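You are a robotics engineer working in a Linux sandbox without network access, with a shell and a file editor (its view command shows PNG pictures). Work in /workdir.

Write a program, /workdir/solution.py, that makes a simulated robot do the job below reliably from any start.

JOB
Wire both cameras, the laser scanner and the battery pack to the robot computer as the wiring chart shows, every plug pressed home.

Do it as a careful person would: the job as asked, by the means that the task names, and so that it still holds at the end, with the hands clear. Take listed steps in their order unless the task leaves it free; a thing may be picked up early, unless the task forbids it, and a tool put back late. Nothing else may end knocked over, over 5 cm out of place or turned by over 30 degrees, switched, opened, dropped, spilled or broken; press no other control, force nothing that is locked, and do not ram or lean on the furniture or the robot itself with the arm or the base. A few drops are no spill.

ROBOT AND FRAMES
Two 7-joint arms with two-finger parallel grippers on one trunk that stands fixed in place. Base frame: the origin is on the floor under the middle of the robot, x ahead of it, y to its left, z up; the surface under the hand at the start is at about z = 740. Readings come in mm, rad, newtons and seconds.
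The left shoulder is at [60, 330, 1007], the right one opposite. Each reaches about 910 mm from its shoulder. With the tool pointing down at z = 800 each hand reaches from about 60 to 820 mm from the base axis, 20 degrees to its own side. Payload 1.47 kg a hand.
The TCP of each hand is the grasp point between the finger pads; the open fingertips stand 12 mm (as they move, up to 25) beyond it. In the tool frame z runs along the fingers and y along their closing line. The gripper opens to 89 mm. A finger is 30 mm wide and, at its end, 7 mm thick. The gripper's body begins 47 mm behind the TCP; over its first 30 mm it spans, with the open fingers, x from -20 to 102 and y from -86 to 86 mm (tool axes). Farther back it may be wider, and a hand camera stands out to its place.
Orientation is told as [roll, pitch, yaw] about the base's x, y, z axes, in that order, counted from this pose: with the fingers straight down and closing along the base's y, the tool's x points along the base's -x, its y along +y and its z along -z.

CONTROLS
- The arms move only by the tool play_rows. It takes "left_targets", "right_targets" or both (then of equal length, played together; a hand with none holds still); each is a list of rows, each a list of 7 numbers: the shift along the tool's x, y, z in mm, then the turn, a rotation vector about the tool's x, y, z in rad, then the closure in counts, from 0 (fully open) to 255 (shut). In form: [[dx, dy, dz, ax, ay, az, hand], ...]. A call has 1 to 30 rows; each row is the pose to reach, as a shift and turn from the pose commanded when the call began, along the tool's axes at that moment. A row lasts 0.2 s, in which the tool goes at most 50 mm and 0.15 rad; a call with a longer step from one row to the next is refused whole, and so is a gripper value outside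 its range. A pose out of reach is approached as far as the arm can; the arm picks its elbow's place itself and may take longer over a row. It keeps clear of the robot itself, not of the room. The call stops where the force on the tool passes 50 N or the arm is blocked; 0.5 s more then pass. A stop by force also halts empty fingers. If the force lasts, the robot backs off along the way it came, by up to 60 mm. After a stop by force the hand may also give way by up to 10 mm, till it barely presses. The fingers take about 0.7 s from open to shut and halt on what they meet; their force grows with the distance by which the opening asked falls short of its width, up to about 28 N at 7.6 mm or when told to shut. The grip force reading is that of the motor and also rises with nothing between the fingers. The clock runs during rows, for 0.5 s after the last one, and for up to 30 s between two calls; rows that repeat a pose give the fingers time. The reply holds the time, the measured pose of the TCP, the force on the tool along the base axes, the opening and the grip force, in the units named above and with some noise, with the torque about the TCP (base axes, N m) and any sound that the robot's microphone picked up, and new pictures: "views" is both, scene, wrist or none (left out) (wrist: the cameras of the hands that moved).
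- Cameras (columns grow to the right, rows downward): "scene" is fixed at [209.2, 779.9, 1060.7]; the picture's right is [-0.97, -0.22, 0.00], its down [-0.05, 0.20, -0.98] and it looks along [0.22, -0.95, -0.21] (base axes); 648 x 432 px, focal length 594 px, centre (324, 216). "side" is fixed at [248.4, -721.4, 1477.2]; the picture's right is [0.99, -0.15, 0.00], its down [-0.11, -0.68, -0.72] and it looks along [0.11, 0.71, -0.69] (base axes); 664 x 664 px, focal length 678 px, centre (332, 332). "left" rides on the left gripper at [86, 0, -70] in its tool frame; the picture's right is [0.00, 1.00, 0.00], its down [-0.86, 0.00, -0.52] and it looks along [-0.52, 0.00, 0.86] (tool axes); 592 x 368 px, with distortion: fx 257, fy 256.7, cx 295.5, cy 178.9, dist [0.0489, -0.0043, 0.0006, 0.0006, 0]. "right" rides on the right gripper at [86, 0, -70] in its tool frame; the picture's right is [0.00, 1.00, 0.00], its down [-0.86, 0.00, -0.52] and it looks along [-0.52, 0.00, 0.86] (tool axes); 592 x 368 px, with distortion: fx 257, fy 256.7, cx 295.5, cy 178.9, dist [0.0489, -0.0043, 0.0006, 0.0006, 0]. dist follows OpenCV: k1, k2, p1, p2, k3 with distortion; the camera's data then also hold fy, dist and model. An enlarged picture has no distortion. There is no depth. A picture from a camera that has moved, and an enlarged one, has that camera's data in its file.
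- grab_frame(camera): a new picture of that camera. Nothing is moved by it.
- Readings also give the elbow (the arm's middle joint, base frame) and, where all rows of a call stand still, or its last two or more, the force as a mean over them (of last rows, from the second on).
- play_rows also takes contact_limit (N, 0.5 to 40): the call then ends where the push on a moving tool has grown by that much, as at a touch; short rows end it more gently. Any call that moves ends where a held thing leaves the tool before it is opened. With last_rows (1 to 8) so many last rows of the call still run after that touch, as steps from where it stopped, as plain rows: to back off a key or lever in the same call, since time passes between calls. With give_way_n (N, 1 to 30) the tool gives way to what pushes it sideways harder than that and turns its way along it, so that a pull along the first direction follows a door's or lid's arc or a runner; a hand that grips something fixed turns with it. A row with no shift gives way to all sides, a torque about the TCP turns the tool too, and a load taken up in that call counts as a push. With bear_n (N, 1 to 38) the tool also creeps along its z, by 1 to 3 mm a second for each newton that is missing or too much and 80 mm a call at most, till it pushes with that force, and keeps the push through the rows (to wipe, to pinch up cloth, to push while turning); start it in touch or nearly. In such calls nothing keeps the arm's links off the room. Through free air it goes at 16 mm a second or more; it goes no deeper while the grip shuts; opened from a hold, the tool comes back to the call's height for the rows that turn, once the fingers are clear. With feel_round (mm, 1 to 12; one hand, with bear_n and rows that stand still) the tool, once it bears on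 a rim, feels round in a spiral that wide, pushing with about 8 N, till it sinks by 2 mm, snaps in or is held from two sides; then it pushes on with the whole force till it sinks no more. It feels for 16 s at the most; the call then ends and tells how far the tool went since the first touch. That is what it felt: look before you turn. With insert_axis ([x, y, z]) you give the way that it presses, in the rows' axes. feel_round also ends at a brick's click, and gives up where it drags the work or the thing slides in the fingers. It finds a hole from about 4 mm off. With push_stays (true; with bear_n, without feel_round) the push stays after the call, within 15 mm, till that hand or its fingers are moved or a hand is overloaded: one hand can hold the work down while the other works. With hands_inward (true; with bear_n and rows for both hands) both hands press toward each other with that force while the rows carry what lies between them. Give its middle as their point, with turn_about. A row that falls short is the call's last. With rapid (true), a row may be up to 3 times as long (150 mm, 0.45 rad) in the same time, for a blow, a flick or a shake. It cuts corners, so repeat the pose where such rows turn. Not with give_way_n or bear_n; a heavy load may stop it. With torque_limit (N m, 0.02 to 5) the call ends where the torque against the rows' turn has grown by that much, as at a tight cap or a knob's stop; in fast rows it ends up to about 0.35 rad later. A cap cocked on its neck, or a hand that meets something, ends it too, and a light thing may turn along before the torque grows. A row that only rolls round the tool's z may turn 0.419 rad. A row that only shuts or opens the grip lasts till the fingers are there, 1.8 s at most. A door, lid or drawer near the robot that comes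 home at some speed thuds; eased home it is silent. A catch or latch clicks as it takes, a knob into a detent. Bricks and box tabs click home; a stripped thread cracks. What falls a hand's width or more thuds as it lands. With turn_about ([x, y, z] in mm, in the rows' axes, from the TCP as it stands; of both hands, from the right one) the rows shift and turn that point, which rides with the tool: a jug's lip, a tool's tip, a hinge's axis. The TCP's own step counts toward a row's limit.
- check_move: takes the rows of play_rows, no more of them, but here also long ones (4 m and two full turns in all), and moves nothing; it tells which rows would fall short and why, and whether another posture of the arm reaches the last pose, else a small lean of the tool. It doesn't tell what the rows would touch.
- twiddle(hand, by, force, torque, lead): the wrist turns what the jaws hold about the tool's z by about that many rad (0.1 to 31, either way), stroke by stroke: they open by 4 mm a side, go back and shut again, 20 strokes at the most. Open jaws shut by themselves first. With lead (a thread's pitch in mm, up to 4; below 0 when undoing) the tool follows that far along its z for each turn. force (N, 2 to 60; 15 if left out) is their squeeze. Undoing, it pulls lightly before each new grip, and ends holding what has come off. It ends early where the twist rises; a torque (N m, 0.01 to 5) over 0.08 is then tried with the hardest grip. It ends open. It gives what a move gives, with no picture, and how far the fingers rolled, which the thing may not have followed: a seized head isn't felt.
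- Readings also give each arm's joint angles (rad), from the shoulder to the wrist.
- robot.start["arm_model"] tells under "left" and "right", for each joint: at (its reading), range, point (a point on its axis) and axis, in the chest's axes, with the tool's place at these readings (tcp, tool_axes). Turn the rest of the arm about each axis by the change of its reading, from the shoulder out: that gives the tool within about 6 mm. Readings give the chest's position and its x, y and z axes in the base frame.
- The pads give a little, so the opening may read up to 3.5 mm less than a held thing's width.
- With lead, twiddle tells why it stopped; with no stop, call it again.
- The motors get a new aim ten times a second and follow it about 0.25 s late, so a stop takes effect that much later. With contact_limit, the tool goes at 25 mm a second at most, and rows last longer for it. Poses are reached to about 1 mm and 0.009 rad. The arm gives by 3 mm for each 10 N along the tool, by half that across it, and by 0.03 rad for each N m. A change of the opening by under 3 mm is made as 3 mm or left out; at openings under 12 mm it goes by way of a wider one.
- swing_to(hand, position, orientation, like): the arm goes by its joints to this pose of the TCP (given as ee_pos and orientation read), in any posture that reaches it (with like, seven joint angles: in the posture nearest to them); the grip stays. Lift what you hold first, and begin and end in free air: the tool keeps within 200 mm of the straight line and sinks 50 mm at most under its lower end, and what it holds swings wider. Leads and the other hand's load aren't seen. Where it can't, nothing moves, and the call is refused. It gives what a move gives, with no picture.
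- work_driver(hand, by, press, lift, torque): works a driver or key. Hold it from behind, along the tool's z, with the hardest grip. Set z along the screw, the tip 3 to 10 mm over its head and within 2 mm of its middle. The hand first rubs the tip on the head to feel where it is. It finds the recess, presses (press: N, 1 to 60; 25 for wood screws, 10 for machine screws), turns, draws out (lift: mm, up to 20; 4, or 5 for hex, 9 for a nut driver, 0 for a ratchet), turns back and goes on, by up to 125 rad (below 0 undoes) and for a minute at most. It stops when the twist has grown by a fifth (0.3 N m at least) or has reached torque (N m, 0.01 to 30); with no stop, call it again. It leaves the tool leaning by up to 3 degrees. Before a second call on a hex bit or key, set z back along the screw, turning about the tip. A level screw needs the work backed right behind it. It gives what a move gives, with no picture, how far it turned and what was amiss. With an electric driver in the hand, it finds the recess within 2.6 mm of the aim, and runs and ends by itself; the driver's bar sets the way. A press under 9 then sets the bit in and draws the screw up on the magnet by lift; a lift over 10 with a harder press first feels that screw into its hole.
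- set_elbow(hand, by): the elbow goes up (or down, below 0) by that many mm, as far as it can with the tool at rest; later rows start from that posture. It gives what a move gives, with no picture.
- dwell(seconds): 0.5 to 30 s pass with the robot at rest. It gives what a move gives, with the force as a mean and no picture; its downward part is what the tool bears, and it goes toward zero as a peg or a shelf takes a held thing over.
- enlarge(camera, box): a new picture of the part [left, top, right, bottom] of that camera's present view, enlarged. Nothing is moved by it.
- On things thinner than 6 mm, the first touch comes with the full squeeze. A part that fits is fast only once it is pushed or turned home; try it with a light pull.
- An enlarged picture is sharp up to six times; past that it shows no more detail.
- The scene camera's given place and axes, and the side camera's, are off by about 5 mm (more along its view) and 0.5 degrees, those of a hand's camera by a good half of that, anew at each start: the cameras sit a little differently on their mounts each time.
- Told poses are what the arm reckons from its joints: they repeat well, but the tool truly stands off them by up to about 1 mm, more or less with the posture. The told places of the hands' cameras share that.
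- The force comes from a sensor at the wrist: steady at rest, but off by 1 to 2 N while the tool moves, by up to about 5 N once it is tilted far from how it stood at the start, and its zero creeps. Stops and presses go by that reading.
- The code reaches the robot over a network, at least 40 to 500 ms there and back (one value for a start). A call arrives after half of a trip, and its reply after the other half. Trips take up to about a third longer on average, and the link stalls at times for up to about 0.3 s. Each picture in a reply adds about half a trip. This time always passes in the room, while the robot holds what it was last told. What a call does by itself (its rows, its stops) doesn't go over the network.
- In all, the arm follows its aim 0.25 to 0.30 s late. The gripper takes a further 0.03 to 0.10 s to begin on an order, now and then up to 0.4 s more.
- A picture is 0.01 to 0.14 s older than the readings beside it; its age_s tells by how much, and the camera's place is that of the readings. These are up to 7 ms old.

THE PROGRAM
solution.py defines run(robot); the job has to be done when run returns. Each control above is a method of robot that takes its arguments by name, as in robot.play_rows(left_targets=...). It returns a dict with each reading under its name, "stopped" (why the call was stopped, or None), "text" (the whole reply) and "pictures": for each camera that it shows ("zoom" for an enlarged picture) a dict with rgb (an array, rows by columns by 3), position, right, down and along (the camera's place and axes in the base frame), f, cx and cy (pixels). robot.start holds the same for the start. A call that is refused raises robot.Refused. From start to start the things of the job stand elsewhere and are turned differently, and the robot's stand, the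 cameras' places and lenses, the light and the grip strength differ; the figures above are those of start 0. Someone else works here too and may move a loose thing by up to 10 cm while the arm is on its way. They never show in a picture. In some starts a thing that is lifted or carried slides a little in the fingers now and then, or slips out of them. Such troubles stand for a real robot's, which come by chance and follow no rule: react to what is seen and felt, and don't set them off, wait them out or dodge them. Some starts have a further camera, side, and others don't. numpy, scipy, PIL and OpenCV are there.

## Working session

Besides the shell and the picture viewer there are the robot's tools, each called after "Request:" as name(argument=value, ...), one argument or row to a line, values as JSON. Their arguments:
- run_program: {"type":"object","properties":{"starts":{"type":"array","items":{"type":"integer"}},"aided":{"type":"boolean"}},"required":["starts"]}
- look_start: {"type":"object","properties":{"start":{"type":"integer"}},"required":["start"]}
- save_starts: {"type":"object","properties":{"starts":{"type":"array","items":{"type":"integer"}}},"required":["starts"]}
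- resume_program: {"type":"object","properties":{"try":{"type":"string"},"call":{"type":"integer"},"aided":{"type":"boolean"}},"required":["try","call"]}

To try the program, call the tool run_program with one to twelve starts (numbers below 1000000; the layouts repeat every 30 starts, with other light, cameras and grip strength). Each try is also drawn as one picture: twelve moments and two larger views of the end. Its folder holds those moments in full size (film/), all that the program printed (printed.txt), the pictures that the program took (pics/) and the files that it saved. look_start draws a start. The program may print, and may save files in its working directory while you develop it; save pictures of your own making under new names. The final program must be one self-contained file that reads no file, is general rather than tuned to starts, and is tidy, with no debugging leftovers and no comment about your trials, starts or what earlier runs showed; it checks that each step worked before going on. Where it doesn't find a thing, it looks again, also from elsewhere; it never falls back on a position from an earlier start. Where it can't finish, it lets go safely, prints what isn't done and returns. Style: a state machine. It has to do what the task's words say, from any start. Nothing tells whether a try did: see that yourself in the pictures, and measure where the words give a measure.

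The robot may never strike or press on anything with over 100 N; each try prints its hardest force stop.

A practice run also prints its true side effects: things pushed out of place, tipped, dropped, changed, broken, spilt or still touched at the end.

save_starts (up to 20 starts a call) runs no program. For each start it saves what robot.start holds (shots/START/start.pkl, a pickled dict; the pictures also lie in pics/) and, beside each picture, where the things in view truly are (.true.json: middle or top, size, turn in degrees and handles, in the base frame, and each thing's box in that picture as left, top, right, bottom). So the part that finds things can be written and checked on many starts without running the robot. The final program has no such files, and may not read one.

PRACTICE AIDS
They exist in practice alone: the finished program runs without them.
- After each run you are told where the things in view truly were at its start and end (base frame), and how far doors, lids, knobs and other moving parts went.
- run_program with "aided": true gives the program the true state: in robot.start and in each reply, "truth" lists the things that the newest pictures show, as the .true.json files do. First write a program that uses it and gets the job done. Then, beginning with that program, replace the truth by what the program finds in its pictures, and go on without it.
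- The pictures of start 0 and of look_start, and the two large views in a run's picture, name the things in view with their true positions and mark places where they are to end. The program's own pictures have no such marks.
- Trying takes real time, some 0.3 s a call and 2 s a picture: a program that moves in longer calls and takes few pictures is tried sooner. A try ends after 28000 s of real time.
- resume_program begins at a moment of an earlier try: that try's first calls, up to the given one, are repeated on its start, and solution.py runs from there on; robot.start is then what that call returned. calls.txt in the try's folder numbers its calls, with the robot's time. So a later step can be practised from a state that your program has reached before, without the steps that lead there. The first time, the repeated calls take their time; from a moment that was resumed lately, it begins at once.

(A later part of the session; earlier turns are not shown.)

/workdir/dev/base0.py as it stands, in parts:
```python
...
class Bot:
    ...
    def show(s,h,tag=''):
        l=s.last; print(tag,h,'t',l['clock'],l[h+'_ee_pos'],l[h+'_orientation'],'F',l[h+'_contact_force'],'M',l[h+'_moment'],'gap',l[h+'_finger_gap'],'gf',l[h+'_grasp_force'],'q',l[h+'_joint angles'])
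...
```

Request:
run_program(
  starts=[2,3,4,7],
  aided=true,
)

```text
start 2: the program ran to its end; ended at 792 s after 620 calls; force stops 0; side effects: none; picture: runs/013_start2/film.png
truly, at the start (base frame, mm): green lead middle [326.0, 33.0, 743.0]; green plug middle [304.0, 199.0, 746.0], turned 7.0 degrees; green plug middle [347.0, -133.0, 746.0], turned 7.0 degrees; red lead middle [377.0, -79.0, 743.0]; red plug middle [347.0, 64.0, 746.0], turned 12.0 degrees; red plug middle [407.0, -221.0, 746.0], turned 12.0 degrees; orange lead middle [311.0, -84.0, 743.0]; orange plug middle [268.0, 97.0, 745.0], turned 13.0 degrees; orange plug middle [354.0, -264.0, 745.0], turned 13.0 degrees; purple lead middle [242.0, 50.0, 743.0]; purple plug middle [260.0, 254.0, 745.0], turned -5.0 degrees; purple plug middle [224.0, -155.0, 745.0], turned -5.0 degrees; battery middle [395.0, -330.0, 751.0], turned -86.0 degrees; drive unit middle [288.0, -332.0, 771.0], turned -90.0 degrees; top deck middle [505.0, -370.0, 748.0], turned -88.0 degrees; motor board middle [395.0, -410.0, 751.0], turned -93.0 degrees
truly, at the end (base frame, mm): green lead middle [478.0, 82.0, 880.0]; green plug middle [461.0, 150.0, 791.0], turned 90.0 degrees; green plug middle [475.0, 4.0, 801.0], turned -90.0 degrees; red lead middle [494.0, -80.0, 871.0]; red plug middle [475.0, -32.0, 802.0], turned 59.0 degrees; red plug middle [465.0, -106.0, 797.0], turned -120.0 degrees; orange lead middle [475.0, 156.0, 819.0]; orange plug middle [488.0, 227.0, 803.0], turned -90.0 degrees; orange plug middle [475.0, 40.0, 803.0], turned -90.0 degrees; purple lead middle [495.0, -69.0, 877.0]; purple plug middle [474.0, 76.0, 803.0], turned 90.0 degrees; purple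 plug middle [489.0, -182.0, 803.0], turned -90.0 degrees; drive unit middle [287.0, -328.0, 771.0], turned -104.0 degrees; battery middle [395.0, -330.0, 751.0], turned -86.0 degrees; drive unit middle [288.0, -418.0, 771.0], turned -90.0 degrees; motor board middle [395.0, -410.0, 751.0], turned -93.0 degrees
take: the green plug is not seen in the hand
press: the orange plug is not in the hand
carry: swing_to was refused: it found no way there; nothing moved
carry: swing_to was refused: it found no way there; nothing moved
take: the orange plug is not seen in the hand
OUT OF BUDGET

start 3: the program ran to its end; ended at 1027 s after 620 calls; force stops 0; side effects: rig orange b is still touched; picture: runs/013_start3/film.png
truly, at the start (base frame, mm): green lead middle [367.0, -39.0, 743.0]; green plug middle [366.0, 128.0, 746.0], turned -1.0 degrees; green plug middle [380.0, -206.0, 746.0], turned 6.0 degrees; red lead middle [375.0, -134.0, 743.0]; red plug middle [376.0, 12.0, 746.0], turned 0.0 degrees; red plug middle [378.0, -280.0, 746.0], turned 4.0 degrees; orange lead middle [279.0, -166.0, 743.0]; orange plug middle [275.0, 18.0, 745.0], turned -9.0 degrees; orange plug middle [302.0, -349.0, 745.0], turned 0.0 degrees; purple lead middle [293.0, -69.0, 743.0]; purple plug middle [293.0, 136.0, 745.0], turned -1.0 degrees; purple plug middle [268.0, -269.0, 745.0], turned -20.0 degrees; drive unit middle [288.0, -432.0, 771.0], turned -90.0 degrees; battery middle [395.0, -430.0, 751.0], turned -86.0 degrees; wiring chart middle [703.0, -84.0, 873.0], turned -89.0 degrees; drive unit middle [288.0, -518.0, 771.0], turned -90.0 degrees
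truly, at the end (base frame, mm): green lead middle [485.0, -19.0, 830.0]; green plug middle [461.0, 50.0, 791.0], turned 90.0 degrees; green plug middle [475.0, -96.0, 801.0], turned -90.0 degrees; red lead middle [480.0, -180.0, 879.0]; red plug middle [475.0, -132.0, 803.0], turned 61.0 degrees; red plug middle [465.0, -206.0, 796.0], turned -121.0 degrees; orange lead middle [497.0, 32.0, 895.0]; orange plug middle [489.0, 127.0, 803.0], turned 90.0 degrees; orange plug middle [475.0, -60.0, 815.0], turned -90.0 degrees; purple lead middle [491.0, -162.0, 887.0]; purple plug middle [475.0, -24.0, 803.0], turned 90.0 degrees; purple plug middle [489.0, -283.0, 803.0], turned -90.0 degrees; wiring chart middle [703.0, -84.0, 873.0], turned -89.0 degrees; drive unit middle [288.0, -432.0, 771.0], turned -90.0 degrees; battery middle [395.0, -430.0, 751.0], turned -86.0 degrees; drive unit middle [288.0, -518.0, 771.0], turned -90.0 degrees
release: the green plug did not snap home in NET
lay_down: the left arm finds no way
align: the red plug is not seen in the hand
fetch: the fingers did not shut on the green lead
OUT OF BUDGET

start 4: the program ran to its end; ended at 717 s after 480 calls; force stops 0; side effects: none; picture: runs/013_start4/film.png
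truly, at the start (base frame, mm): green lead middle [512.0, 75.0, 743.0]; green plug middle [490.0, 241.0, 746.0], turned 7.0 degrees; green plug middle [533.0, -91.0, 746.0], turned 7.0 degrees; red lead middle [550.0, 123.0, 743.0]; red plug middle [548.0, 269.0, 746.0], turned 0.0 degrees; red plug middle [550.0, -23.0, 746.0], turned 0.0 degrees; orange lead middle [431.0, 80.0, 743.0]; orange plug middle [425.0, 266.0, 745.0], turned 2.0 degrees; orange plug middle [436.0, -105.0, 745.0], turned 2.0 degrees; purple lead middle [383.0, 16.0, 743.0]; purple plug middle [378.0, 222.0, 745.0], turned 1.0 degrees; purple plug middle [388.0, -189.0, 745.0], turned 1.0 degrees; drive unit middle [437.0, -282.0, 771.0], turned -90.0 degrees; battery middle [545.0, -280.0, 751.0], turned -86.0 degrees; drive unit middle [437.0, -368.0, 771.0], turned -90.0 degrees; motor board middle [545.0, -360.0, 751.0], turned -93.0 degrees
truly, at the end (base frame, mm): green lead middle [632.0, 131.0, 880.0]; green plug middle [611.0, 200.0, 790.0], turned 90.0 degrees; green plug middle [625.0, 54.0, 801.0], turned -90.0 degrees; red lead middle [605.0, -8.0, 873.0]; red plug middle [615.0, -56.0, 796.0], turned 122.0 degrees; red plug middle [625.0, 18.0, 802.0], turned -90.0 degrees; orange lead middle [603.0, 227.0, 804.0]; orange plug middle [571.0, 374.0, 708.0], turned 61.0 degrees; orange plug middle [625.0, 90.0, 803.0], turned -90.0 degrees; purple lead middle [644.0, -11.0, 887.0]; purple plug middle [625.0, 126.0, 803.0], turned 90.0 degrees; purple plug middle [639.0, -133.0, 803.0], turned -90.0 degrees; drive unit middle [437.0, -282.0, 771.0], turned -90.0 degrees; battery middle [545.0, -280.0, 751.0], turned -86.0 degrees; drive unit middle [437.0, -368.0, 771.0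], turned -90.0 degrees; motor board middle [545.0, -360.0, 751.0], turned -93.0 degrees
fetch: the fingers did not shut on the orange lead
fetch: the fingers did not shut on the orange lead
fetch: the fingers did not shut on the orange lead
fetch: the fingers did not shut on the orange lead
fetch: the fingers did not shut on the orange lead
fetch: the fingers did not shut on the orange lead
Not done: no plug is home in LEFT

start 7: the program ran to its end; ended at 779 s after 611 calls; force stops 0; side effects: none; picture: runs/013_start7/film.png
truly, at the start (base frame, mm): green lead middle [505.0, -46.0, 743.0]; green plug middle [481.0, 120.0, 746.0], turned 8.0 degrees; green plug middle [528.0, -212.0, 746.0], turned 8.0 degrees; red lead middle [536.0, 103.0, 743.0]; red plug middle [525.0, 248.0, 746.0], turned 4.0 degrees; red plug middle [547.0, -43.0, 746.0], turned 4.0 degrees; orange lead middle [442.0, -62.0, 743.0]; orange plug middle [427.0, 123.0, 745.0], turned 4.0 degrees; orange plug middle [455.0, -247.0, 745.0], turned 4.0 degrees; purple lead middle [385.0, -18.0, 743.0]; purple plug middle [395.0, 187.0, 745.0], turned -3.0 degrees; purple plug middle [375.0, -223.0, 745.0], turned -3.0 degrees; drive unit middle [438.0, -332.0, 771.0], turned -90.0 degrees; battery middle [545.0, -330.0, 751.0], turned -86.0 degrees; drive unit middle [438.0, -418.0, 771.0], turned -90.0 degrees; motor board middle [545.0, -410.0, 751.0], turned -93.0 degrees
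truly, at the end (base frame, mm): green lead middle [630.0, 70.0, 879.0]; green plug middle [611.0, 150.0, 791.0], turned 90.0 degrees; green plug middle [625.0, 4.0, 801.0], turned -90.0 degrees; red lead middle [644.0, -89.0, 833.0]; red plug middle [615.0, -106.0, 796.0], turned 90.0 degrees; red plug middle [625.0, -32.0, 802.0], turned 2.0 degrees; orange lead middle [637.0, 142.0, 891.0]; orange plug middle [639.0, 227.0, 803.0], turned 90.0 degrees; orange plug middle [625.0, 40.0, 803.0], turned -90.0 degrees; purple lead middle [636.0, -62.0, 888.0]; purple plug middle [625.0, 76.0, 803.0], turned 90.0 degrees; purple plug middle [638.0, -183.0, 803.0], turned -88.0 degrees; drive unit middle [438.0, -332.0, 771.0], turned -90.0 degrees; battery middle [545.0, -330.0, 751.0], turned -86.0 degrees; drive unit middle [438.0, -418.0, 771.0], turned -90.0 degrees; motor board middle [545.0, -410.0, 751.0], turned -93.0 degrees
carry: the right arm finds no way
lay_down: the right arm finds no way
release: the purple plug did not snap home in RIGHT
release: the purple plug did not snap home in RIGHT
press: the purple plug is not seen in the hand
All eight plugs are home.
```

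```bash
cd /workdir && cat > dev/show.sh <<'EOF'
#!/bin/bash
# show.sh run starts...
r=$1; shift
for s in "$@"; do echo "=== $s"; grep -v '^    #' /workdir/runs/${r}_start$s/log.txt | grep -v '^ held\|^ close\|^ sockets\|^/workdir\|^ entry' | sed 's/ cpu.*//; s/ p\[[^]]*\] lean.*//; s/  */ /g; s/\[ /[/g; s/ \]/]/g' | sed '/^ plug/s/ true-est\[[^]]*\]//; /^ standing/s/ true-est\[[^]]*\]//; s/ back_out / MISS /; s/ release SNAP/ SNAP/' | cut -c1-160; done
EOF
dev/show.sh 013 2 7 | head -150
```

```text
=== 2
 plug red p[-128.6 41.7 745.8] d[-21 98 1] roll-2 [0.88, 0.96] d001
 plug red p[-68.3 -243.5 744.4] d[20 -98 0] roll2 [0.95, 0.91] d003
#34 TASK red 12 V right y42 plan6.3 grasp0.7 (-1, 80)
 press 1 SNAP at [-0.1 -0.5 2.8] 1.7@5 2.5@8 3.9@10 4.4@12 8.8@8 end [0.9 0.2] [-1.8 -4.5]
 plug red p[-62.8 -226.1 753.8] d[-66 -49 -56] roll-0 [0.95, 0.97] d008
#74 TASK red BATT right y-226 plan6.7 grasp0.1 (-1, 72)
 press 1 SNAP at [-0.3 -0.4 2.9] 2.1@3 3.6@7 5.0@10 5.7@13 10.1@8 end [0.5 -0.] [-1.9 -2.2]
 plug green p[-127.8 -152.9 745.7] d[13 -99 0] roll1 [0.91, 0.99] d013
 plug green p[-171.5 175.7 746.7] d[-13 99 -1] roll-2 [0.89, 0.63] d015
#113 TASK green NET left y-153 plan5.6 grasp1.9 (1, 45)
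 press 1 SNAP at [-0.6 -0.1 2.3] 3.1@2 4.1@4 7.3@3 7.7@7 8.4@10 8.9@12 9.5@14 13.7@10 end [-0.2 -0.1] [-3.2 2.4]
 plug green p[-146.6 156.5 749.3] d[-90 44 -2] roll89 [0.83, 0.97] d020
#152 TASK green LASER left y157 plan9.0 grasp2.5 (-1, 62)
 fail d023 [[0.0]] true-est[-0.5 -0.4 -0.1]
!! take: the green plug is not seen in the hand
#167 DONE lay_down
 plug green p[-139.2 168.4 747.2] d[-92 39 -7] roll-1 [0.83, 0.91] d024
#177 TASK green LASER right y168 plan3.6 grasp0.0 (-1, 72)
 press 1 SNAP at [-0.2 0.1 2.4] 2.1@2 3.6@6 6.3@4 6.7@7 7.4@11 8.1@13 8.5@15 12.7@11 end [0.2 0.2] [-2.5 -3.]
 plug orange p[-207.4 75.1 744.6] d[-23 97 0] roll1 [0.87, 0.96] d029
 plug orange p[-121.5 -286.5 743.4] d[22 -97 3] roll-1 [0.8, 0.96] d031
#221 TASK orange CAM B right y-286 plan10.1 grasp0.7 (-1, 80)
 press 1 SNAP at [-0.2 -0. 2.8] 1.9@4 2.6@8 3.8@9 4.7@11 5.1@13 9.3@9 end [0.1 0.4] [-2.4 -2.]
 plug orange p[-214.9 94.3 744.8] d[-37 93 2] roll1 [0.77, 0.92] d036
#267 TASK orange LEFT right y94 plan8.3 grasp0.7 (-1, 80)
 press 1 MISS at [-0.5 -0.1 2.7] -0.0@5 0.7@6 0.8@9 end [-0.5 -0.2] [3. 2.8]
 press 2 MISS at [-1.3 -0. 2.8] -0.2@6 0.6@6 1.0@9 end [-1.8 0.] [1.7 0.5]
!! press: the orange plug is not in the hand
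 standing red [-0. 0.1 -0.3] [0.75, 0.88] d041
 standing red [-0.3 0.4 -1.1] [0.92, 0.65] d043
 standing green [0.3 -0.6 -0.3] [0.65, 0.99] d045
 standing green [0.2 -0.7 -0.3] [0.55, 0.98] d047
INSPECT home ['12 V', 'BATT', 'LASER', 'NET']
 plug orange p[-89.5 -187.8 744.] d[88 47 -3] roll0 [0.92, 0.94] d049
#318 TASK orange LEFT right y-188 plan21.2 grasp3.7 (-1, 80)
!! carry: swing_to was refused: it found no way there; nothing moved
#338 DONE lay_down
 plug orange p[-91. -187.7 745.5] d[92 40 -1] roll-13 [0.98, 0.95] d053
#349 TASK orange CAM B right y-188 plan17.6 grasp4.2 (-1, 80)
!! carry: swing_to was refused: it found no way there; nothing moved
#370 DONE lay_down
 plug orange p[-93.5 -188.7 744.6] d[97 22 -6] roll-0 [0.98, 0.95] d057
 noplug orange [182.7 -240.8 746.5] ['d059', 'd060']
 noplug orange [182.7 -196.8 746.5] ['d061', 'd062']
#382 TASK orange CAM B left y-189 plan16.6 grasp3.5 (1, 35)
 press 1 SNAP at [-0.6 0.3 2.8] 1.9@3 2.9@7 4.3@9 5.2@12 5.8@14 9.7@11 end [-0.8 0.] [-3.4 0.4]
 plug orange p[-229.2 -3.5 757.7] d[-78 -22 -58] roll93 [0.84, 0.97] d066
#432 TASK orange LEFT left y-4 plan16.0 grasp1.5 (-1, 72)
 fail d069 [[0.0]] true-est[-0.6 0.4 -0.]
!! take: the orange plug is not seen in the hand
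#454 DONE lay_down
 plug purple p[-215.8 231.2 745.3] d[18 98 3] roll-3 [0.91, 0.74] d070
 plug purple p[-251.6 -177. 744.6] d[-9 -100 1] roll-2 [0.92, 0.92] d072
#467 TASK purple CAM A right y231 plan9.1 grasp3.5 (1, 35)
 press 1 SNAP at [0.7 -0.2 2.] 2.1@3 2.6@5 3.2@9 3.7@10 4.9@11 5.3@14 5.8@15 9.6@13 end [-0.3 0.2] [-2.5 -1.9]
 plug purple p[-239.9 -139.8 744.5] d[-98 -18 0] roll-1 [0.98, 0.99] d077
#506 TASK purple RIGHT left y-140 plan7.3 grasp0.7 (-1, 80)
 press 1 MISS at [-0.4 0.2 2.8] 1.6@3 2.5@5 3.0@9 end [-0.3 0.3] [2.3 -1.8]
 press 2 MISS at [-1.1 0.5 2.7] 1.4@4 2.4@5 2.8@8 end [-0.2 0.5] [2.5 -1.5]
 press 3 SNAP at [0.7 -0.1 2.5] 1.6@3 2.7@6 3.2@9 4.5@10 5.0@12 5.5@15 9.8@11 end [-0.1 0.1] [-1.6 3.5]
 plug orange p[-179.1 -104.5 743.6] d[-72 69 0] roll-0 [0.9, 0.97] d082
#561 TASK orange LEFT right y-105 plan13.5 grasp5.7 (1, 55)
 press 1 MISS at [0.3 -0.2 2.6] 1.2@4 1.2@6 1.3@10 end [-0.2 -0.5] [3.4 3.]
 press 2 MISS at [-1.1 0.1 2.8] 1.7@3 2.2@5 2.7@8 end [-1.5 -0.2] [3.2 2.7]
 press 3 MISS at [0.8 -0.4 2.3] 1.7@3 2.4@6 2.7@8 end [0.1 -0.1] [2.8 2.5]
 press 4 MISS at [-0.4 -1.3 2.3] 0.6@4 0.6@7 0.6@10 end [-0.4 -1.6] [1.9 0.8]
 press 5 SNAP at [-0.2 1.2 3.] 1.7@3 2.7@6 3.5@8 4.3@9 4.8@10 5.1@13 5.8@15 9.5@12 end [-0.1 0.7] [-2.4 -1.9]
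!! OUT OF BUDGET
real 1071
=== 7
 plug red p[-100.3 226. 745.5] d[-5 100 -6] roll-2 [0.96, 0.36] d001
 plug red p[-78.8 -63.6 746.3] d[-29 -1 96] roll18 [0.92, 0.41] d003
#33 TASK red BATT left y226 plan8.3 grasp0.7 (-1, 80)
 press 1 SNAP at [-0. -0.2 2.7] -1.5@8 1.0@6 1.2@7 2.6@8 3.0@11 3.8@14 8.1@11 end [1.1 -0.] [-1.7 0.7]
 plug red p[-90.4 -178.7 743.6] d[-33 -94 4] roll5 [0.51, 0.85] d008
#74 TASK red 12 V right y-179 plan9.9 grasp3.9 (-1, 80)
!! carry: the right arm finds no way
!! lay_down: the right arm finds no way
 plug red p[-141. -104.8 746.2] d[-98 -18 0] roll-20 [0.96, 0.7] d012
#97 TASK red 12 V left y-105 plan4.6 grasp0.7 (-1, 80)
 press 1 MISS at [-0.2 -0. 2.6] -0.7@6 0.9@8 2.1@8 2.5@9 end [0.7 -0.] [-0.4 0.9]
 press 2 MISS at [-1.3 -0.1 2.3] -0.9@7 -0.9@10 end [-1. -0.1] [3.6 -1.7]
 press 3 MISS at [1. 0.1 3.2] 0.8@5 1.2@7 2.3@8 2.7@10 end [0.5 0.] [1.4 -0.5]
 press 4 SNAP at [0.1 -1.1 3.2] 0.3@5 0.9@7 2.2@8 3.0@10 3.3@13 4.0@15 8.0@11 end [0.4 -0.] [-3. 1.9]
 plug green p[-143.2 93.5 748.4] d[-14 99 0] roll-1 [0.42, 0.92] d017
 plug green p[-96.7 -232.3 745.2] d[15 -99 -1] roll-0 [0.28, 0.97] d019
#154 TASK green LASER right y94 plan4.5 grasp0.6 (1, 45)
 press 1 MISS at [-0. -0. 2.5] 2.4@3 2.4@5 2.5@8 end [-0.3 -0.3] [2.8 1.2]
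 press 2 MISS at [-0.8 0.3 2.1] 2.2@3 2.4@7 2.4@8 end [-1. -0.3] [2.7 1.5]
 press 3 SNAP at [1.4 -0.2 2.3] 1.2@3 3.3@5 6.6@4 6.7@6 7.3@8 7.8@11 8.1@11 8.6@14 8.6@16 12.6@13 end [0.5 0.2] [-2.8 -2.5]
 standing green None [0.02, 0.0] d024
 plug green p[-74.9 -115.4 753.5] d[-42 -87 -27] roll52 [0.76, 0.92] d026
#205 TASK green NET right y-115 plan7.6 grasp4.6 (1, 55)
 press 1 SNAP at [0.3 0.1 2.3] 2.3@3 3.3@5 6.6@5 6.7@6 7.1@10 7.5@12 7.5@14 7.7@17 7.7@19 8.1@21 8.8@24 12.9@21 end [-1.3 0.4] [-3.2 -2.1]
 plug orange p[-168.6 -268.8 745.3] d[7 -100 1] roll1 [0.27, 0.94] d031
 plug orange p[-198.2 101.4 745.3] d[-8 100 0] roll-0 [0.97, 0.28] d033
#250 TASK orange CAM B right y-269 plan8.2 grasp0.7 (-1, 80)
 press 1 MISS at [-0.2 0.4 2.1] 1.3@4 1.7@5 2.0@9 end [0.3 -0.4] [3. 1.]
 press 2 MISS at [-1. -0.4 2.] 0.2@6 0.3@9 end [0.1 -1.2] [4.1 1.7]
 press 3 MISS at [1.5 -0.2 2.2] 1.2@3 1.7@6 1.9@9 end [0. -0.4] [3.3 1.6]
 press 4 MISS at [0.2 -1.1 2.6] -0.3@5 -0.1@9 end [0.1 -1.5] [3.2 1.8]
 press 5 SNAP at [0. 1.1 2.8] 1.2@4 1.7@7 1.9@8 3.6@9 3.6@11 4.3@13 8.6@10 end [0.2 0.1] [-2.4 -1.6]
 plug orange p[-194.6 88.6 744.1] d[-93 -36 0] roll-178 [0.96, 0.85] d038
#308 TASK orange LEFT left y89 plan10.9 grasp2.7 (-1, 72)
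 press 1 MISS at [-0. 0.1 2.9] 1.1@6 1.5@8 end [0.4 0.4] [3.1 -0.3]
 press 2 MISS at [-1. -0.1 2.5] 0.8@7 1.2@9 end [0.5 0.4] [3.5 -0.6]
 press 3 SNAP at [1.8 -0.1 2.5] 0.8@5 1.5@8 2.4@9 3.3@13 3.4@13 7.8@9 end [0.7 0.1] [-3.8 0.7]
 plug purple p[-230.1 165.7 743.9] d[5 100 -1] roll-2 [0.9, 0.42] d043
 plug purple p[-249.3 -245.6 744.2] d[-5 -100 0] roll-2 [0.28, 0.92] d045
#356 TASK purple CAM A right y166 plan4.3 grasp0.7 (-1, 80)
 press 1 MISS at [0.3 0.1 2.3] 0.7@4 0.9@7 1.3@8 2.6@9 2.9@11 end [0.6 -0.1] [-0.5 -0.1]
 press 2 MISS at [-1.8 -0.3 2.6] -1.0@6 -1.0@9 end [-1.7 -0.2] [3.6 1.5]
 press 3 MISS at [1.3 -0.3 2.6] 0.4@4 1.4@6 1.6@10 end [0.1 -0.3] [3.3 2.]
 press 4 MISS at [-0.1 -1.2 3.] -0.9@5 -0.9@9 end [-0.9 -2.] [3.8 1.9]
 press 5 MISS at [-0. 0.5 2.6] 0.8@4 1.2@6 1.5@8 end [0. -0.2] [2. 0.3]
 press 6 SNAP at [-0.7 0.1 2.3] 0.3@5 0.9@7 1.5@9 2.5@10 3.3@12 3.6@14 7.8@10 end [0.6 0.2] [-3.7 -2.5]
 plug purple p[-172. -198.3 743.5] d[-82 -57 0] roll0 [0.63, 0.97] d051
#423 TASK purple RIGHT right y-198 plan7.9 grasp0.7 (-1, 80)
 press 1 MISS at [-0.3 0.2 1.9] 1.8@4 2.3@7 2.5@9 end [0.1 -0.4] [1.4 -0.2]
 press 2 MISS at [-1.7 -0.4 2.9] 1.7@4 2.0@9 end [-0.4 -0.6] [5.7 1.1]
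 press 3 SNAP at [0.7 0.5 2.9] 1.4@4 2.6@8 3.7@8 3.8@11 4.6@14 8.9@10 end [0.1 0.3] [-2.2 -1.6]
 standing red [0.4 -0.9 1.3] [0.58, 0.8] d056
 standing red None [0.41, 0.26] d058
 standing green [0.4 -1.2 0.5] [0.49, 0.98] d060
 standing green [-0.2 -1.6 -1.8] [0.87, 0.48] d062
 standing orange [0.1 -1.4 1.] [0.54, 0.88] d064
 standing orange None [0.2, 0.21] d066
 standing purple [0.5 -1.2 0.7] [0.53, 0.84] d068
 standing purple [-0.8 -1.1 2.2] [0.54, 0.59] d070
INSPECT home ['12 V', 'BATT', 'CAM A', 'CAM B', 'LASER', 'LEFT', 'NET']
 standing purple [-0.8 -1.1 2.2] [0.54, 0.59] d072
#492 TASK purple RIGHT STANDING right y-206 plan3.3 grasp1.2 (1, 55)
 press 0 release at [-0.8 -0.3 -7.6] 7.6@12 7.6@15 7.7@18 7.8@19 8.0@24 8.2@26 9.1@28 10.8@30 10.7@35 end [-1.3 0.] [0.9 -2.]
!! release: the purple plug did not snap home in RIGHT
 standing purple [-0.8 -0.5 -1.4] [0.96, 0.13] d076
#527 TASK purple RIGHT STANDING right y-206 plan6.0 grasp3.7 (1, 55)
 press 0 release at [-1. 0.3 -7.6] 7.5@12 7.6@16 7.7@19 7.7@22 7.7@25 7.8@27 9.0@30 10.3@31 10.2@34 end [-2.1 0.2] [-0.9 -0.8]
!! release: the purple plug did not snap home in RIGHT
 standing purple [-1. -0.2 -1.2] [0.96, 0.13] d080
#562 TASK purple RIGHT STANDING right y-205 plan6.5 grasp4.1 (-1, 62)
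 fail d083 [[0.41]] true-est[-0.4 0.2 2.7]
!! press: the purple plug is not seen in the hand
 standing red [0.2 -0.7 0.7] [0.65, 0.79] d084
 standing red [-0.6 -0. -0.3] [0.86, 0.8] d086
 standing green [0.2 -1. 0.2] [0.54, 0.99] d088
 standing green [-0.4 -1.4 -1.4] [0.89, 0.49] d090
 standing orange [-0.1 -1.1 0.6] [0.56, 0.85] d092
 standing orange None [0.22, 0.25] d094
 standing purple [0.3 -0.9 0.] [0.54, 0.85] d096
```

```bash
cd /workdir && dev/show.sh 013 3 4 | head -150
```

```text
=== 3
 plug green p[-108.5 205. 744.7] d[2 100 1] roll0 [0.99, 0.94] d001
 plug green p[-95.1 -126.6 744.9] d[11 -99 -1] roll-0 [0.96, 0.94] d003
#38 TASK green NET left y-127 plan5.2 grasp1.9 (1, 45)
 press 1 release at [-0.4 -0.2 2.5] 2.7@1 3.9@4 5.1@6 7.8@5 8.2@8 8.8@11 9.1@14 9.2@16 9.5@19 10.8@22 13.2@21 15.3@22 15.6@26 end [0. 0.7] [1.3 -1.8]
!! release: the green plug did not snap home in NET
 plug red p[-98.5 89.9 745.] d[2 100 -5] roll-2 [0.97, 0.67] d009
 plug red p[-97.2 -202.2 745.] d[9 -100 -2] roll2 [0.93, 0.96] d011
#87 TASK red 12 V right y90 plan5.1 grasp0.7 (-1, 80)
 press 1 SNAP at [0.1 -0.2 2.5] 2.2@4 3.6@7 4.9@9 5.9@13 9.7@8 end [0.5 -0.] [-0.8 -1.6]
 plug red p[-66.6 -204.7 751.] d[-83 -35 -44] roll-8 [0.97, 0.97] d016
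#121 TASK red BATT right y-205 plan5.5 grasp0.0 (-1, 72)
 press 1 SNAP at [0.3 0.4 2.3] 2.0@4 2.8@7 4.1@9 5.2@13 8.9@8 end [0.8 -0.5] [-2.7 -3.1]
 standing green None [0.03, 0.0] d021
 plug green p[-90.5 198.4 751.4] d[-65 71 -27] roll160 [0.92, 0.81] d023
#160 TASK green LASER right y198 plan2.7 grasp0.0 (-1, 72)
 press 1 SNAP at [0.1 0.1 2.9] 2.8@2 4.1@4 7.3@4 7.5@6 8.2@9 8.9@11 9.6@14 13.4@11 end [0.5 0.3] [-1.7 -2.9]
 standing green [0.5 2. 4.5] [0.95, 0.91] d028
#200 TASK green NONE
 standing green [0.9 2.1 3.8] [0.95, 0.91] d030
#215 TASK green NONE
#215 TASK green None left y-9 plan5.0 grasp0.0 ()
#215 DONE search
#223 DONE fetch
!! lay_down: the left arm finds no way
 standing red [0.4 -0.1 0.6] [0.87, 0.77] d032
 standing green [-1. 1. 0.3] [0.98, 0.61] d034
INSPECT home ['12 V', 'LASER']
#237 TASK red NONE
 noplug red [535. -242.9 777.9] ['d036', 'd037']
#250 TASK red NONE
#250 TASK red None right y-163 plan4.7 grasp1.7 ()
#250 DONE search
#257 DONE fetch
#261 DONE lay_down
 plug red p[-95.6 -99.2 751.7] d[-76 50 -42] roll-40 [0.92, 0.95] d038
#269 TASK red BATT left y-99 plan4.1 grasp0.1 (-1, 72)
 fail d042 [[0.0]] true-est[-0.8 -0.2 0.5]
!! align: the red plug is not seen in the hand
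#294 DONE lay_down
 plug red p[-95.7 -99.7 752.3] d[-69 52 -51] roll-23 [0.98, 0.93] d043
#304 TASK red BATT left y-100 plan5.9 grasp3.1 (-1, 72)
 press 1 MISS at [-0.4 -0. 2.5] 0.2@6 2.0@5 2.4@8 end [0.6 -0.3] [2.3 -0.8]
 press 2 MISS at [-1. 0. 2.7] 0.0@6 2.2@6 2.4@9 end [-0. 0.] [2.1 0.]
 press 3 SNAP at [1.2 -0.1 2.5] 1.3@3 2.3@7 3.4@8 3.9@10 4.3@11 4.8@13 9.2@10 end [0.5 -0.1] [-3.8 2.]
 standing green [-1. -0. 5.3] [0.85, 0.81] d048
#354 TASK green NONE
 standing green [-1.2 0.6 6.1] [0.95, 0.85] d050
#368 TASK green NONE
#368 TASK green None left y-11 plan10.0 grasp0.7 ()
#368 DONE search
!! fetch: the fingers did not shut on the green lead
 plug purple p[-207.2 -191.3 744.2] d[-35 -94 -2] roll-2 [0.96, 0.95] d052
 plug purple p[-181.6 214.5 743.8] d[1 100 1] roll-1 [0.92, 0.95] d054
#388 TASK purple CAM A left y215 plan7.1 grasp0.7 (-1, 80)
 press 1 SNAP at [-0.4 -0. 2.1] 0.7@5 1.4@9 2.8@9 3.5@11 4.1@14 8.1@11 end [0.3 -0.3] [-2.1 2.2]
 plug purple p[-212. -159.6 743.9] d[-88 -48 -1] roll4 [0.93, 0.97] d059
#429 TASK purple RIGHT left y-160 plan15.3 grasp7.0 (-1, 80)
 press 1 SNAP at [0.5 0.2 2.6] 2.2@3 2.8@4 3.1@8 3.6@8 4.8@9 5.5@12 5.8@13 10.2@11 end [-0. -0.1] [-2.4 2.6]
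 plug orange p[-200.2 96.2 743.8] d[15 99 2] roll0 [0.96, 0.94] d064
 plug orange p[-173.1 -271.3 743.5] d[1 -100 1] roll1 [0.92, 0.86] d066
#472 TASK orange LEFT right y96 plan6.3 grasp0.7 (-1, 80)
 press 1 MISS at [0.1 -0.3 2.2] 1.1@4 1.6@6 2.0@9 end [0.1 -0.4] [2.2 0.6]
 press 2 MISS at [-1. -0.4 2.9] 1.1@5 1.6@6 2.0@8 end [0.1 -0.5] [1.3 -0.]
 press 3 MISS at [1.3 -0.4 2.8] 0.9@3 2.0@7 2.1@10 end [0.2 -0.7] [3.4 2.3]
 press 4 SNAP at [0.4 -1. 2.4] 0.0@6 0.1@8 2.0@8 3.0@9 3.8@12 4.4@14 8.4@13 end [0.4 -0.1] [-0. -1.4]
 plug orange p[-71.3 -52.1 747.7] d[-29 -91 -30] roll3 [0.97, 0.99] d071
#535 TASK orange CAM B left y-52 plan2.3 grasp0.0 (-1, 72)
 press 1 MISS at [-0.4 -0.2 3.2] -0.3@5 0.9@8 1.0@13 end [-1.9 2.8] [4.3 -2.8]
 press 2 MISS at [-1.7 0.1 2.9] -0.0@4 1.1@8 1.2@14 end [-2.7 4.] [4.2 -3.2]
 press 3 MISS at [1.2 0.6 2.7] -1.6@8 -1.4@12 end [-0.6 1.4] [3. -2.]
 press 4 MISS at [-0.3 -1. 3.] -1.5@8 -1.3@12 end [-2.1 -0.3] [1.7 -2.]
 press 5 MISS at [-0.4 1.6 2.6] -0.9@7 1.1@8 1.2@12 end [-2.6 4.3] [2.4 -1.7]
 press 6 MISS at [-0.2 0.4 2.5] -0.9@6 1.1@7 1.0@13 end [-2.6 3.7] [3.4 -2.1]
 press 7 MISS at [-2.9 0.7 3.1] 1.0@4 1.0@10 end [-3.5 2.9] [3.3 -1.1]
 press 8 MISS at [2.1 0.5 2.8] -1.1@7 -0.9@9 end [-0.7 3.1] [-0.1 1.3]
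 press 9 MISS at [-1.3 -1.1 2.5] 0.6@3 1.0@8 end [-2.9 2.6] [2.3 0.7]
 press 10 MISS at [1.1 1.4 2.7] -1.1@8 -0.8@12 end [-0. 2.3] [2.9 -1.6]
 press 11 MISS at [-1.9 1.5 2.5] -1.4@9 -0.7@11 -0.4@14 end [-1.5 0.9] [2.4 -2.2]
 press 12 MISS at [0.9 -0.5 2.3] -0.9@7 1.3@7 1.3@13 end [-2.1 3.6] [1.7 -0.7]
 press 13 MISS at [-3.5 0.9 2.7] 1.0@4 1.0@10 end [-4.6 2.1] [3.2 -1.5]
 press 14 MISS at [2.5 0.9 3.1] -0.7@7 -0.3@11 end [0.4 0.2] [0.8 -2.2]
!! OUT OF BUDGET
real 1291
=== 4
 plug red p[-74.9 -94.5 746.] d[1 -100 -1] roll3 [0.92, 0.98] d001
 plug red p[-77.2 196.6 746.6] d[0 100 -1] roll-3 [0.97, 0.64] d003
#35 TASK red 12 V right y-95 plan7.1 grasp0.7 (-1, 80)
 press 1 SNAP at [0.4 0.2 2.5] -0.0@5 2.1@5 2.7@8 3.7@8 4.5@11 5.0@14 9.2@9 end [1. -0.1] [-3.4 -2.5]
 plug red p[-65.6 144.4 750.6] d[-42 81 -41] roll1 [0.97, 0.85] d008
#76 TASK red BATT right y144 plan6.8 grasp3.6 (-1, 72)
 press 1 SNAP at [0.4 -0.2 2.7] 2.0@3 3.3@6 3.8@8 4.7@9 5.5@12 6.2@14 10.4@12 end [0. -0.2] [-1.6 -2.2]
 plug green p[-91.4 -160.8 745.8] d[13 -99 1] roll-0 [0.86, 0.97] d013
 plug green p[-134.7 167.4 746.4] d[-13 99 1] roll-0 [0.96, 0.91] d015
#115 TASK green NET left y-161 plan5.3 grasp1.9 (1, 35)
 press 1 SNAP at [0.2 -0.5 2.7] 2.3@2 3.6@5 7.1@5 7.4@9 8.1@11 8.7@12 9.0@15 12.8@11 end [-0.4 -0.3] [-4.4 1.9]
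 plug green p[-115.6 173.8 748.5] d[-82 54 -18] roll-1 [0.79, 0.95] d020
#152 TASK green LASER left y174 plan5.9 grasp0.5 (-1, 72)
 press 1 SNAP at [0.8 -0.6 2.9] 2.4@3 3.7@6 6.4@4 6.8@8 7.8@12 8.5@13 12.8@7 end [0. -0.4] [-3.9 1.4]
 plug orange p[-188.3 -177. 745.3] d[3 -100 0] roll1 [0.81, 0.95] d025
 plug orange p[-199.2 193.7 745.5] d[-3 100 1] roll-1 [0.96, 0.88] d027
#195 TASK orange CAM B left y-177 plan3.8 grasp0.7 (-1, 80)
 press 1 MISS at [-0. 0.6 2.2] 1.2@5 1.9@7 2.2@9 end [0.5 0.4] [1.2 0.1]
 press 2 MISS at [-1. 0. 2.6] 0.9@6 1.6@8 2.1@9 end [0.2 0.5] [1.1 0.3]
 press 3 SNAP at [0.6 0.3 2.8] 1.1@4 1.7@8 3.2@9 3.6@11 3.9@12 8.5@10 end [-0. -0.1] [-2.3 1.]
 plug orange p[-72.9 304.7 753.1] d[-60 69 40] roll39 [0.71, 0.0] d032
#242 TASK orange NONE
 noplug orange [567. 365. 745.8] ['d034', 'd035']
#252 TASK orange NONE
#252 TASK orange None left y305 plan2.9 grasp0.0 ()
#252 DONE search
!! fetch: the fingers did not shut on the orange lead
 plug orange p[-72.8 304.3 753.1] d[-60 69 40] roll38 [0.71, 0.0] d036
#266 TASK orange NONE
 noplug orange [567. 363. 745.8] ['d038', 'd039']
#275 TASK orange NONE
#275 TASK orange None left y304 plan2.9 grasp0.0 ()
#275 DONE search
!! fetch: the fingers did not shut on the orange lead
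 plug purple p[-236.7 -260.3 745.3] d[2 -100 -1] roll0 [0.79, 0.92] d040
 plug purple p[-246.5 150.2 745.8] d[-3 100 0] roll2 [0.91, 0.67] d042
#291 TASK purple CAM A right y150 plan4.9 grasp0.7 (-1, 80)
 press 1 SNAP at [0.2 -0. 2.5] 1.4@4 1.8@6 2.2@7 3.6@8 4.1@11 4.5@12 4.9@14 8.7@12 end [0.3 0.2] [-2. -1.8]
 plug purple p[-162.6 -205.2 745.5] d[-80 -61 0] roll0 [0.94, 0.97] d047
#331 TASK purple RIGHT right y-205 plan6.4 grasp0.7 (-1, 80)
 press 1 SNAP at [0. -0.5 2.5] 1.6@4 2.3@7 2.8@11 4.3@10 4.6@12 9.1@9 end [-0. 0.2] [-2.7 -1.8]
 noplug orange [653.1 135. 788.8] ['d052', 'd053']
 plug orange p[-72.2 304.9 752.2] d[-61 72 35] roll32 [0.62, 0.0] d054
#374 TASK orange NONE
 noplug orange [569.1 365. 745.8] ['d056', 'd057']
#383 TASK orange NONE
#383 TASK orange None left y305 plan2.9 grasp0.0 ()
#383 DONE search
!! fetch: the fingers did not shut on the orange lead
 plug orange p[-72.4 304.7 752.2] d[-60 72 35] roll32 [0.61, 0.0] d058
#397 TASK orange NONE
 noplug orange [569.1 365. 745.8] ['d060', 'd061']
#406 TASK orange NONE
#406 TASK orange None left y305 plan2.9 grasp0.0 ()
#406 DONE search
!! fetch: the fingers did not shut on the orange lead
 plug orange p[-72. 304.8 752.2] d[-61 72 35] roll32 [0.62, 0.0] d062
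#420 TASK orange NONE
 noplug orange [569.1 365. 745.8] ['d064', 'd065']
#429 TASK orange NONE
#429 TASK orange None left y305 plan2.9 grasp0.0 ()
#429 DONE search
!! fetch: the fingers did not shut on the orange lead
 noplug orange [653.1 135. 792.8] ['d066', 'd067']
 plug orange p[-72.1 304.9 752.2] d[-61 71 35] roll32 [0.6, 0.0] d068
```

```bash
cd /workdir && seg(){ awk -v a=$2 -v b=$3 '/^    #[0-9]/{n=substr($1,2)+0} n>=a&&n<=b' runs/$1/log.txt | grep -v '# off' | sed 's/  */ /g; s/\[ /[/g; s/ \]/]/g' | cut -c1-${4:-200}; }; declare -f seg > dev/seg.sh; seg 013_start2 268 306; echo; seg 013_start4 196 222
```

```text
 #268 play_ r t342 p[315.4 -264.7 1064.] q[-0.3 -0.5 0. 2.3 0.6 1.8 2.8] F[-0.4 -0.2 -0.5] M[7. -2. -7.] gap25.2 
 #269 swing r t343 p[288.8 -76.8 987.1] q[0.1 -0.5 0.5 2.4 0.5 1.3 2.6] F[-0.3 0.1 -0.4] M[3. -1. -1.] gap25.2 
 #270 swing r t344 p[262.1 109.1 910.5] q[0.3 0.1 0.8 2.2 0.1 0.8 2.2] F[-0.3 0.4 -0.1] M[-4. -4. -1.] gap25.2 
 #271 play_ r t346 p[262.4 109.4 800.9] q[0.4 0.3 0.7 2.3 -0.2 0.5 2.4] F[0. 0.2 -0.2] M[0. 1. 0.] gap25.2 
 close p[-214.8 94. 744.5] d[-37 93 0] roll-0 cost3.3 (-1, 80) p[-3.5 0. 26.6] lean-80.0 yaw0.0 roll0.0 [0.98] true-est[0.9 -0.8 -0.] d038
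 #273 play_ r t348 p[262.4 109.2 784.7] q[0.4 0.4 0.7 2.3 -0.2 0.4 2.4] F[-0.3 0.1 -0.2] M[0. -3. -1.] gap25.2 
 #274 play_ r t350 p[262.9 109.3 770.8] q[0.5 0.4 0.6 2.3 -0.2 0.4 2.4] F[-0.3 -0.1 -0.2] M[2. -3. -2.] gap25.2 
 #275 play_ r t351 p[263. 109.6 772.1] q[0.5 0.4 0.6 2.3 -0.2 0.4 2.4] F[-0.4 -0.4 2.6] M[2. 2. -1.] gap17.2 
 #276 play_ r t354 p[263.2 108.8 850.2] q[0.3 0.2 0.8 2.3 -0. 0.6 2.3] F[-0.3 0.1 -0.4] M[0. -3. -2.] gap17.2 
 held p[-8.4 0.1 27.] lean-78.9 yaw1.0 roll-1.2 gap 17.2 [0.8] true-est[-0.6 2.6 -2.1] d039
 #278 swing r t355 p[286.1 104.9 814.4] q[0.6 0.4 0.6 2.1 -0.6 0.9 2.3] F[0.2 0.5 -0.3] M[-7. 4. -3.] gap17.2 
 #279 swing r t357 p[367.3 135.1 811.1] q[0.8 0.6 0.5 1.9 -1.2 1.2 2.4] F[0. 0.8 -0.5] M[-8. -2. -7.] gap17.2 
 #280 swing r t358 p[419.2 229. 866.3] q[1. 0.8 0.4 1.6 -1.8 1.5 2.4] F[0.1 0.7 -0.7] M[-1. -7. -14.] gap17.2 
 #281 play_ r t360 p[464.3 227.3 861.4] q[1. 0.9 0.4 1.6 -1.9 1.4 2.4] F[0.1 0.7 -0.7] M[-1. -6. -12.] gap17.2 
 sockets 1 origin [474.7 22.2 0.5] LEFT[0.3 -0. 0.1]
 entry head0 away [-1. 0.] cost0.0
 #283 play_ r t361 p[464.3 227.9 841.2] q[1. 0.9 0.4 1.6 -1.9 1.4 2.4] F[0.2 0.9 -0.8] M[-2. -7. -15.] gap17.2 
 held p[-9. 0.2 27.6] lean-79.3 yaw1.1 roll-1.0 gap 17.2 [0.89] true-est[1.4 0.6 -2.5] d040
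 #285 play_ r t362 p[464.1 227.9 835.6] q[1. 0.9 0.4 1.6 -1.9 1.4 2.4] F[0. 0.8 -0.6] M[-1. -6. -14.] gap17.2 
 #286 play_ r t364 p[464. 227.8 828.2] q[1. 0.9 0.4 1.6 -1.9 1.4 2.4] F[0.2 1. -0.5] M[-2. -4. -17.] gap17.2 
 #287 play_ r t365 p[463.5 228. 825.4] q[1. 1. 0.4 1.6 -1.9 1.4 2.4] F[-1. 0.4 4.1] M[-3. -15. -15.] gap17.2 
 #288 play_ r t366 p[463.7 227.9 824.6] q[1. 1. 0.4 1.6 -1.9 1.4 2.4] F[-1.5 -0.3 5.8] M[-5. -18. -19.] gap17.2 
 #289 play_ r t368 p[463.6 227.9 824.4] q[1. 1. 0.4 1.5 -1.9 1.4 2.4] F[-2.8 -1.8 8.7] M[-9. -20. -19.] gap17.2 
 press 1 back_out at [-0.5 -0.1 2.7] -0.0@5 0.7@6 0.8@9 end [-0.5 -0.2] [3. 2.8]
 #290 play_ r t369 p[463.4 227.8 827.4] q[1. 1. 0.4 1.6 -1.9 1.4 2.4] F[0.3 0.9 -0.7] M[-1. -7. -16.] gap17.2 
 #291 play_ r t370 p[464.8 227.4 828.3] q[1. 0.9 0.4 1.6 -1.9 1.4 2.4] F[0.1 1. -0.8] M[-2. -8. -19.] gap17.2 
 #292 play_ r t372 p[464.9 227.8 825.6] q[1. 1. 0.4 1.6 -1.9 1.4 2.4] F[-2.1 -1.7 5.1] M[-10. -14. -23.] gap17.2 
 #293 play_ r t373 p[464.9 227.6 824.7] q[1. 1. 0.4 1.6 -1.9 1.4 2.4] F[-1.2 0.1 5.6] M[-2. -19. -14.] gap17.2 
 #294 play_ r t374 p[464.9 227.3 824.2] q[1. 1. 0.4 1.6 -1.9 1.4 2.4] F[-1.6 0.5 8.2] M[-1. -24. -14.] gap17.2 
 press 2 back_out at [-1.3 -0. 2.8] -0.2@6 0.6@6 1.0@9 end [-1.8 0.] [1.7 0.5]
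 #295 play_ r t376 p[464.6 226.8 827.2] q[1. 0.9 0.4 1.6 -1.9 1.4 2.4] F[0.1 0.9 -0.7] M[-2. -7. -16.] gap17.2 
 #296 play_ r t377 p[462.4 227.4 827.8] q[1. 0.9 0.4 1.6 -1.9 1.4 2.4] F[0.1 0.8 -0.5] M[-1. -4. -15.] gap17.2 
 #297 play_ r t378 p[462.8 228.1 826.8] q[1. 0.9 0.4 1.6 -1.9 1.4 2.4] F[0.6 0. 4.7] M[-10. -44. -19.] gap17.2 
 #298 play_ r t379 p[462.3 228. 822.] q[1. 1. 0.4 1.6 -1.9 1.4 2.4] F[0. 0.9 -0.5] M[-2. -6. -13.] gap0.0 stopped in row 1 (right hand): the held thing left the tool; the commanded pose is now the 
!! press: the orange plug is not in the hand
 #299 play_ r t380 p[462.4 228. 822.2] q[1. 1. 0.4 1.6 -1.9 1.4 2.4] F[-0.2 0.8 -0.3] M[-2. -7. -13.] gap24.0 
 #300 play_ r t382 p[432.9 228.1 925.8] q[1. 0.7 0.4 1.7 -1.8 1.4 2.3] F[0.2 1. -1.] M[-2. -11. -17.] gap24.0 
 #301 swing r t384 p[516.6 -138.1 971.9] q[0.5 0.3 0.3 1.9 -1. 1.6 2.5] F[0.7 0.8 -0.1] M[-7. 6. -11.] gap24.0 
 #302 swing r t386 p[373.3 -301.7 986.4] q[0.2 -0.1 0.1 2.1 -0.2 1.6 2.6] F[0. -0.1 -0.4] M[-2. 3. -2.] gap24.0 heard: pop, thud
 #303 swing r t387 p[315.9 -265. 1063.7] q[-0.3 -0.5 0. 2.3 0.6 1.8 2.8] F[-0.2 -0.2 -0.4] M[7. 0. -5.] gap24.0 
 standing red [-0. 0.1 -0.3] [0.75, 0.88] true-est[0.3 -0.2 -0.3] d041
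 standing red [-0.3 0.4 -1.1] [0.92, 0.65] true-est[-0.7 -0.2 0.7] d043
 standing green [0.3 -0.6 -0.3] [0.65, 0.99] true-est[0.3 -0.2 -0.] d045
 standing green [0.2 -0.7 -0.3] [0.55, 0.98] true-est[0.3 -0.2 -0.] d047
INSPECT home ['12 V', 'BATT', 'LASER', 'NET']
 plug orange p[-89.5 -187.8 744.] d[88 47 -3] roll0 [0.92, 0.94] true-est[-0.9 -0.2 0.5] d049
#318 TASK orange LEFT right y-188 plan21.2 grasp3.7 (-1, 80) p[-3.9 0. 24.4] lean-80.0 yaw0.0 roll0.0 cpu2.8

 #196 play_ l t300 p[465.6 358.3 1063.1] q[-0.7 0.1 0.3 1.8 0.5 1.8 2.7] F[0. -0.1 0.] M[2. 1. -2.] gap24.7 
 #197 swing l t302 p[450.5 129.7 986.6] q[-0.3 0. 0.6 1.9 0.2 1.4 2.7] F[-0.4 0. 0.5] M[4. -5. 0.] gap24.7 
 #198 swing l t304 p[436.7 -97.5 909.6] q[0. 0.4 0.9 1.9 -0.3 0.9 2.6] F[0. -0.1 0.] M[3. 0. -1.] gap24.7 
 #199 play_ l t306 p[436.4 -97.4 800.4] q[0.2 0.6 0.7 1.9 -0.5 0.6 2.7] F[-0.2 0.2 0.2] M[-1. -2. 0.] gap24.7 
 close p[-188.7 -177.8 745.2] d[3 -100 0] roll-0 cost0.7 (-1, 80) p[-3.9 -0. 24.4] lean-80.0 yaw-0.0 roll0.0 [0.93] true-est[-0.3 0.3 0.] d029
 #201 play_ l t308 p[436.3 -98.6 782.6] q[0.2 0.6 0.7 1.9 -0.5 0.6 2.7] F[-0.3 -0.2 0.2] M[5. -3. 0.] gap24.7 
 #202 play_ l t310 p[436.1 -98.5 768.5] q[0.2 0.7 0.7 1.9 -0.5 0.6 2.7] F[-0.3 -0.1 0.4] M[5. -3. 0.] gap24.7 
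 #203 play_ l t312 p[436. -98.4 768.4] q[0.2 0.7 0.7 1.9 -0.5 0.6 2.7] F[-0.2 -0.2 0.4] M[6. -3. 0.] gap17.2 
 #204 play_ l t314 p[436.4 -98. 850.1] q[0.1 0.5 0.8 1.9 -0.4 0.7 2.7] F[-0.3 -0.2 -0.2] M[3. -3. -1.] gap17.2 
 held p[-3.4 -0. 24.7] lean-79.4 yaw-0.1 roll0.1 gap 17.2 [0.98] true-est[-0.6 0.1 0.7] d030
 #206 swing l t316 p[471.5 30.5 799.2] q[0.1 0.5 0.7 2.1 -1. 0.9 2.7] F[-0.1 -0.6 0.] M[7. -1. 0.] gap16.9 
 #207 swing l t318 p[531.1 104.7 815.6] q[0.1 0.4 0.7 2.3 -1.7 1.1 2.7] F[-0.3 -0.3 -0.4] M[6. -5. 5.] gap16.9 
 #208 swing l t320 p[556.7 89.9 859.5] q[0.1 0.4 0.6 2.4 -2.4 1.2 2.7] F[-0.7 -0.1 -0.5] M[-1. -6. 7.] gap17.2 
 #209 play_ l t322 p[601.3 89.3 854.3] q[0. 0.5 0.6 2.3 -2.5 1.2 2.7] F[-0.6 -0.8 0.] M[1. 2. 12.] gap17.2 
 sockets 1 origin [625. 72. -0.2] CAM B[1.3 0. 0.6]
 entry head0 away [-1. -0.] cost0.0
 #211 play_ l t324 p[602.6 89.3 834.1] q[0.1 0.6 0.6 2.3 -2.5 1.2 2.7] F[-0.6 -0.7 -0.2] M[1. -1. 12.] gap17.2 
 held p[-3.2 0.1 24.7] lean-79.9 yaw0.2 roll-0.4 gap 17.2 [0.96] true-est[-0.3 -0.3 0.1] d031
 #213 play_ l t326 p[602.8 90. 828.4] q[0.1 0.6 0.5 2.3 -2.6 1.3 2.7] F[-0.1 -0.4 -0.2] M[0. -1. 8.] gap17.2 
 #214 play_ l t327 p[602.6 89.5 820.5] q[0.1 0.6 0.5 2.3 -2.6 1.3 2.7] F[-0.4 -0.5 0.2] M[0. 3. 8.] gap17.2 
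 #215 play_ l t329 p[602.2 89.4 817.] q[0.1 0.6 0.5 2.3 -2.6 1.3 2.7] F[-4.2 0.2 4.9] M[2. -2. 11.] gap16.9 
 #216 play_ l t331 p[602.2 89.5 816.2] q[0.1 0.6 0.5 2.3 -2.6 1.3 2.7] F[-3.8 0.4 7.2] M[1. -6. 6.] gap16.9 
 #217 play_ l t332 p[601.6 89.8 815.7] q[0.1 0.6 0.5 2.3 -2.6 1.3 2.7] F[-1.6 -0.6 9.] M[-1. -19. 7.] gap16.9 
 press 1 back_out at [-0. 0.6 2.2] 1.2@5 1.9@7 2.2@9 end [0.5 0.4] [1.2 0.1]
 #218 play_ l t334 p[601.7 89.3 821.] q[0.1 0.6 0.5 2.3 -2.6 1.3 2.7] F[-0.5 -0.6 -0.2] M[0. -2. 11.] gap16.9 
 #219 play_ l t335 p[603.5 90.1 820.8] q[0.1 0.6 0.5 2.3 -2.6 1.3 2.7] F[-0.5 -0.5 -0.2] M[0. -3. 10.] gap16.9 
 #220 play_ l t337 p[602.4 89.1 817.3] q[0.1 0.6 0.5 2.3 -2.6 1.3 2.7] F[-6.2 0.6 5.9] M[4. 0. 13.] gap16.9 
 #221 play_ l t339 p[602.1 89.6 816.4] q[0.1 0.6 0.5 2.3 -2.6 1.3 2.7] F[-4.3 0.1 7.4] M[2. -4. 11.] gap16.9 
 #222 play_ l t340 p[601.8 89.7 815.7] q[0.1 0.6 0.5 2.3 -2.6 1.3 2.7] F[-1.6 -0.8 8.7] M[0. -17. 10.] gap16.9 
 press 2 back_out at [-1. 0. 2.6] 0.9@6 1.6@8 2.1@9 end [0.2 0.5] [1.1 0.3]
```

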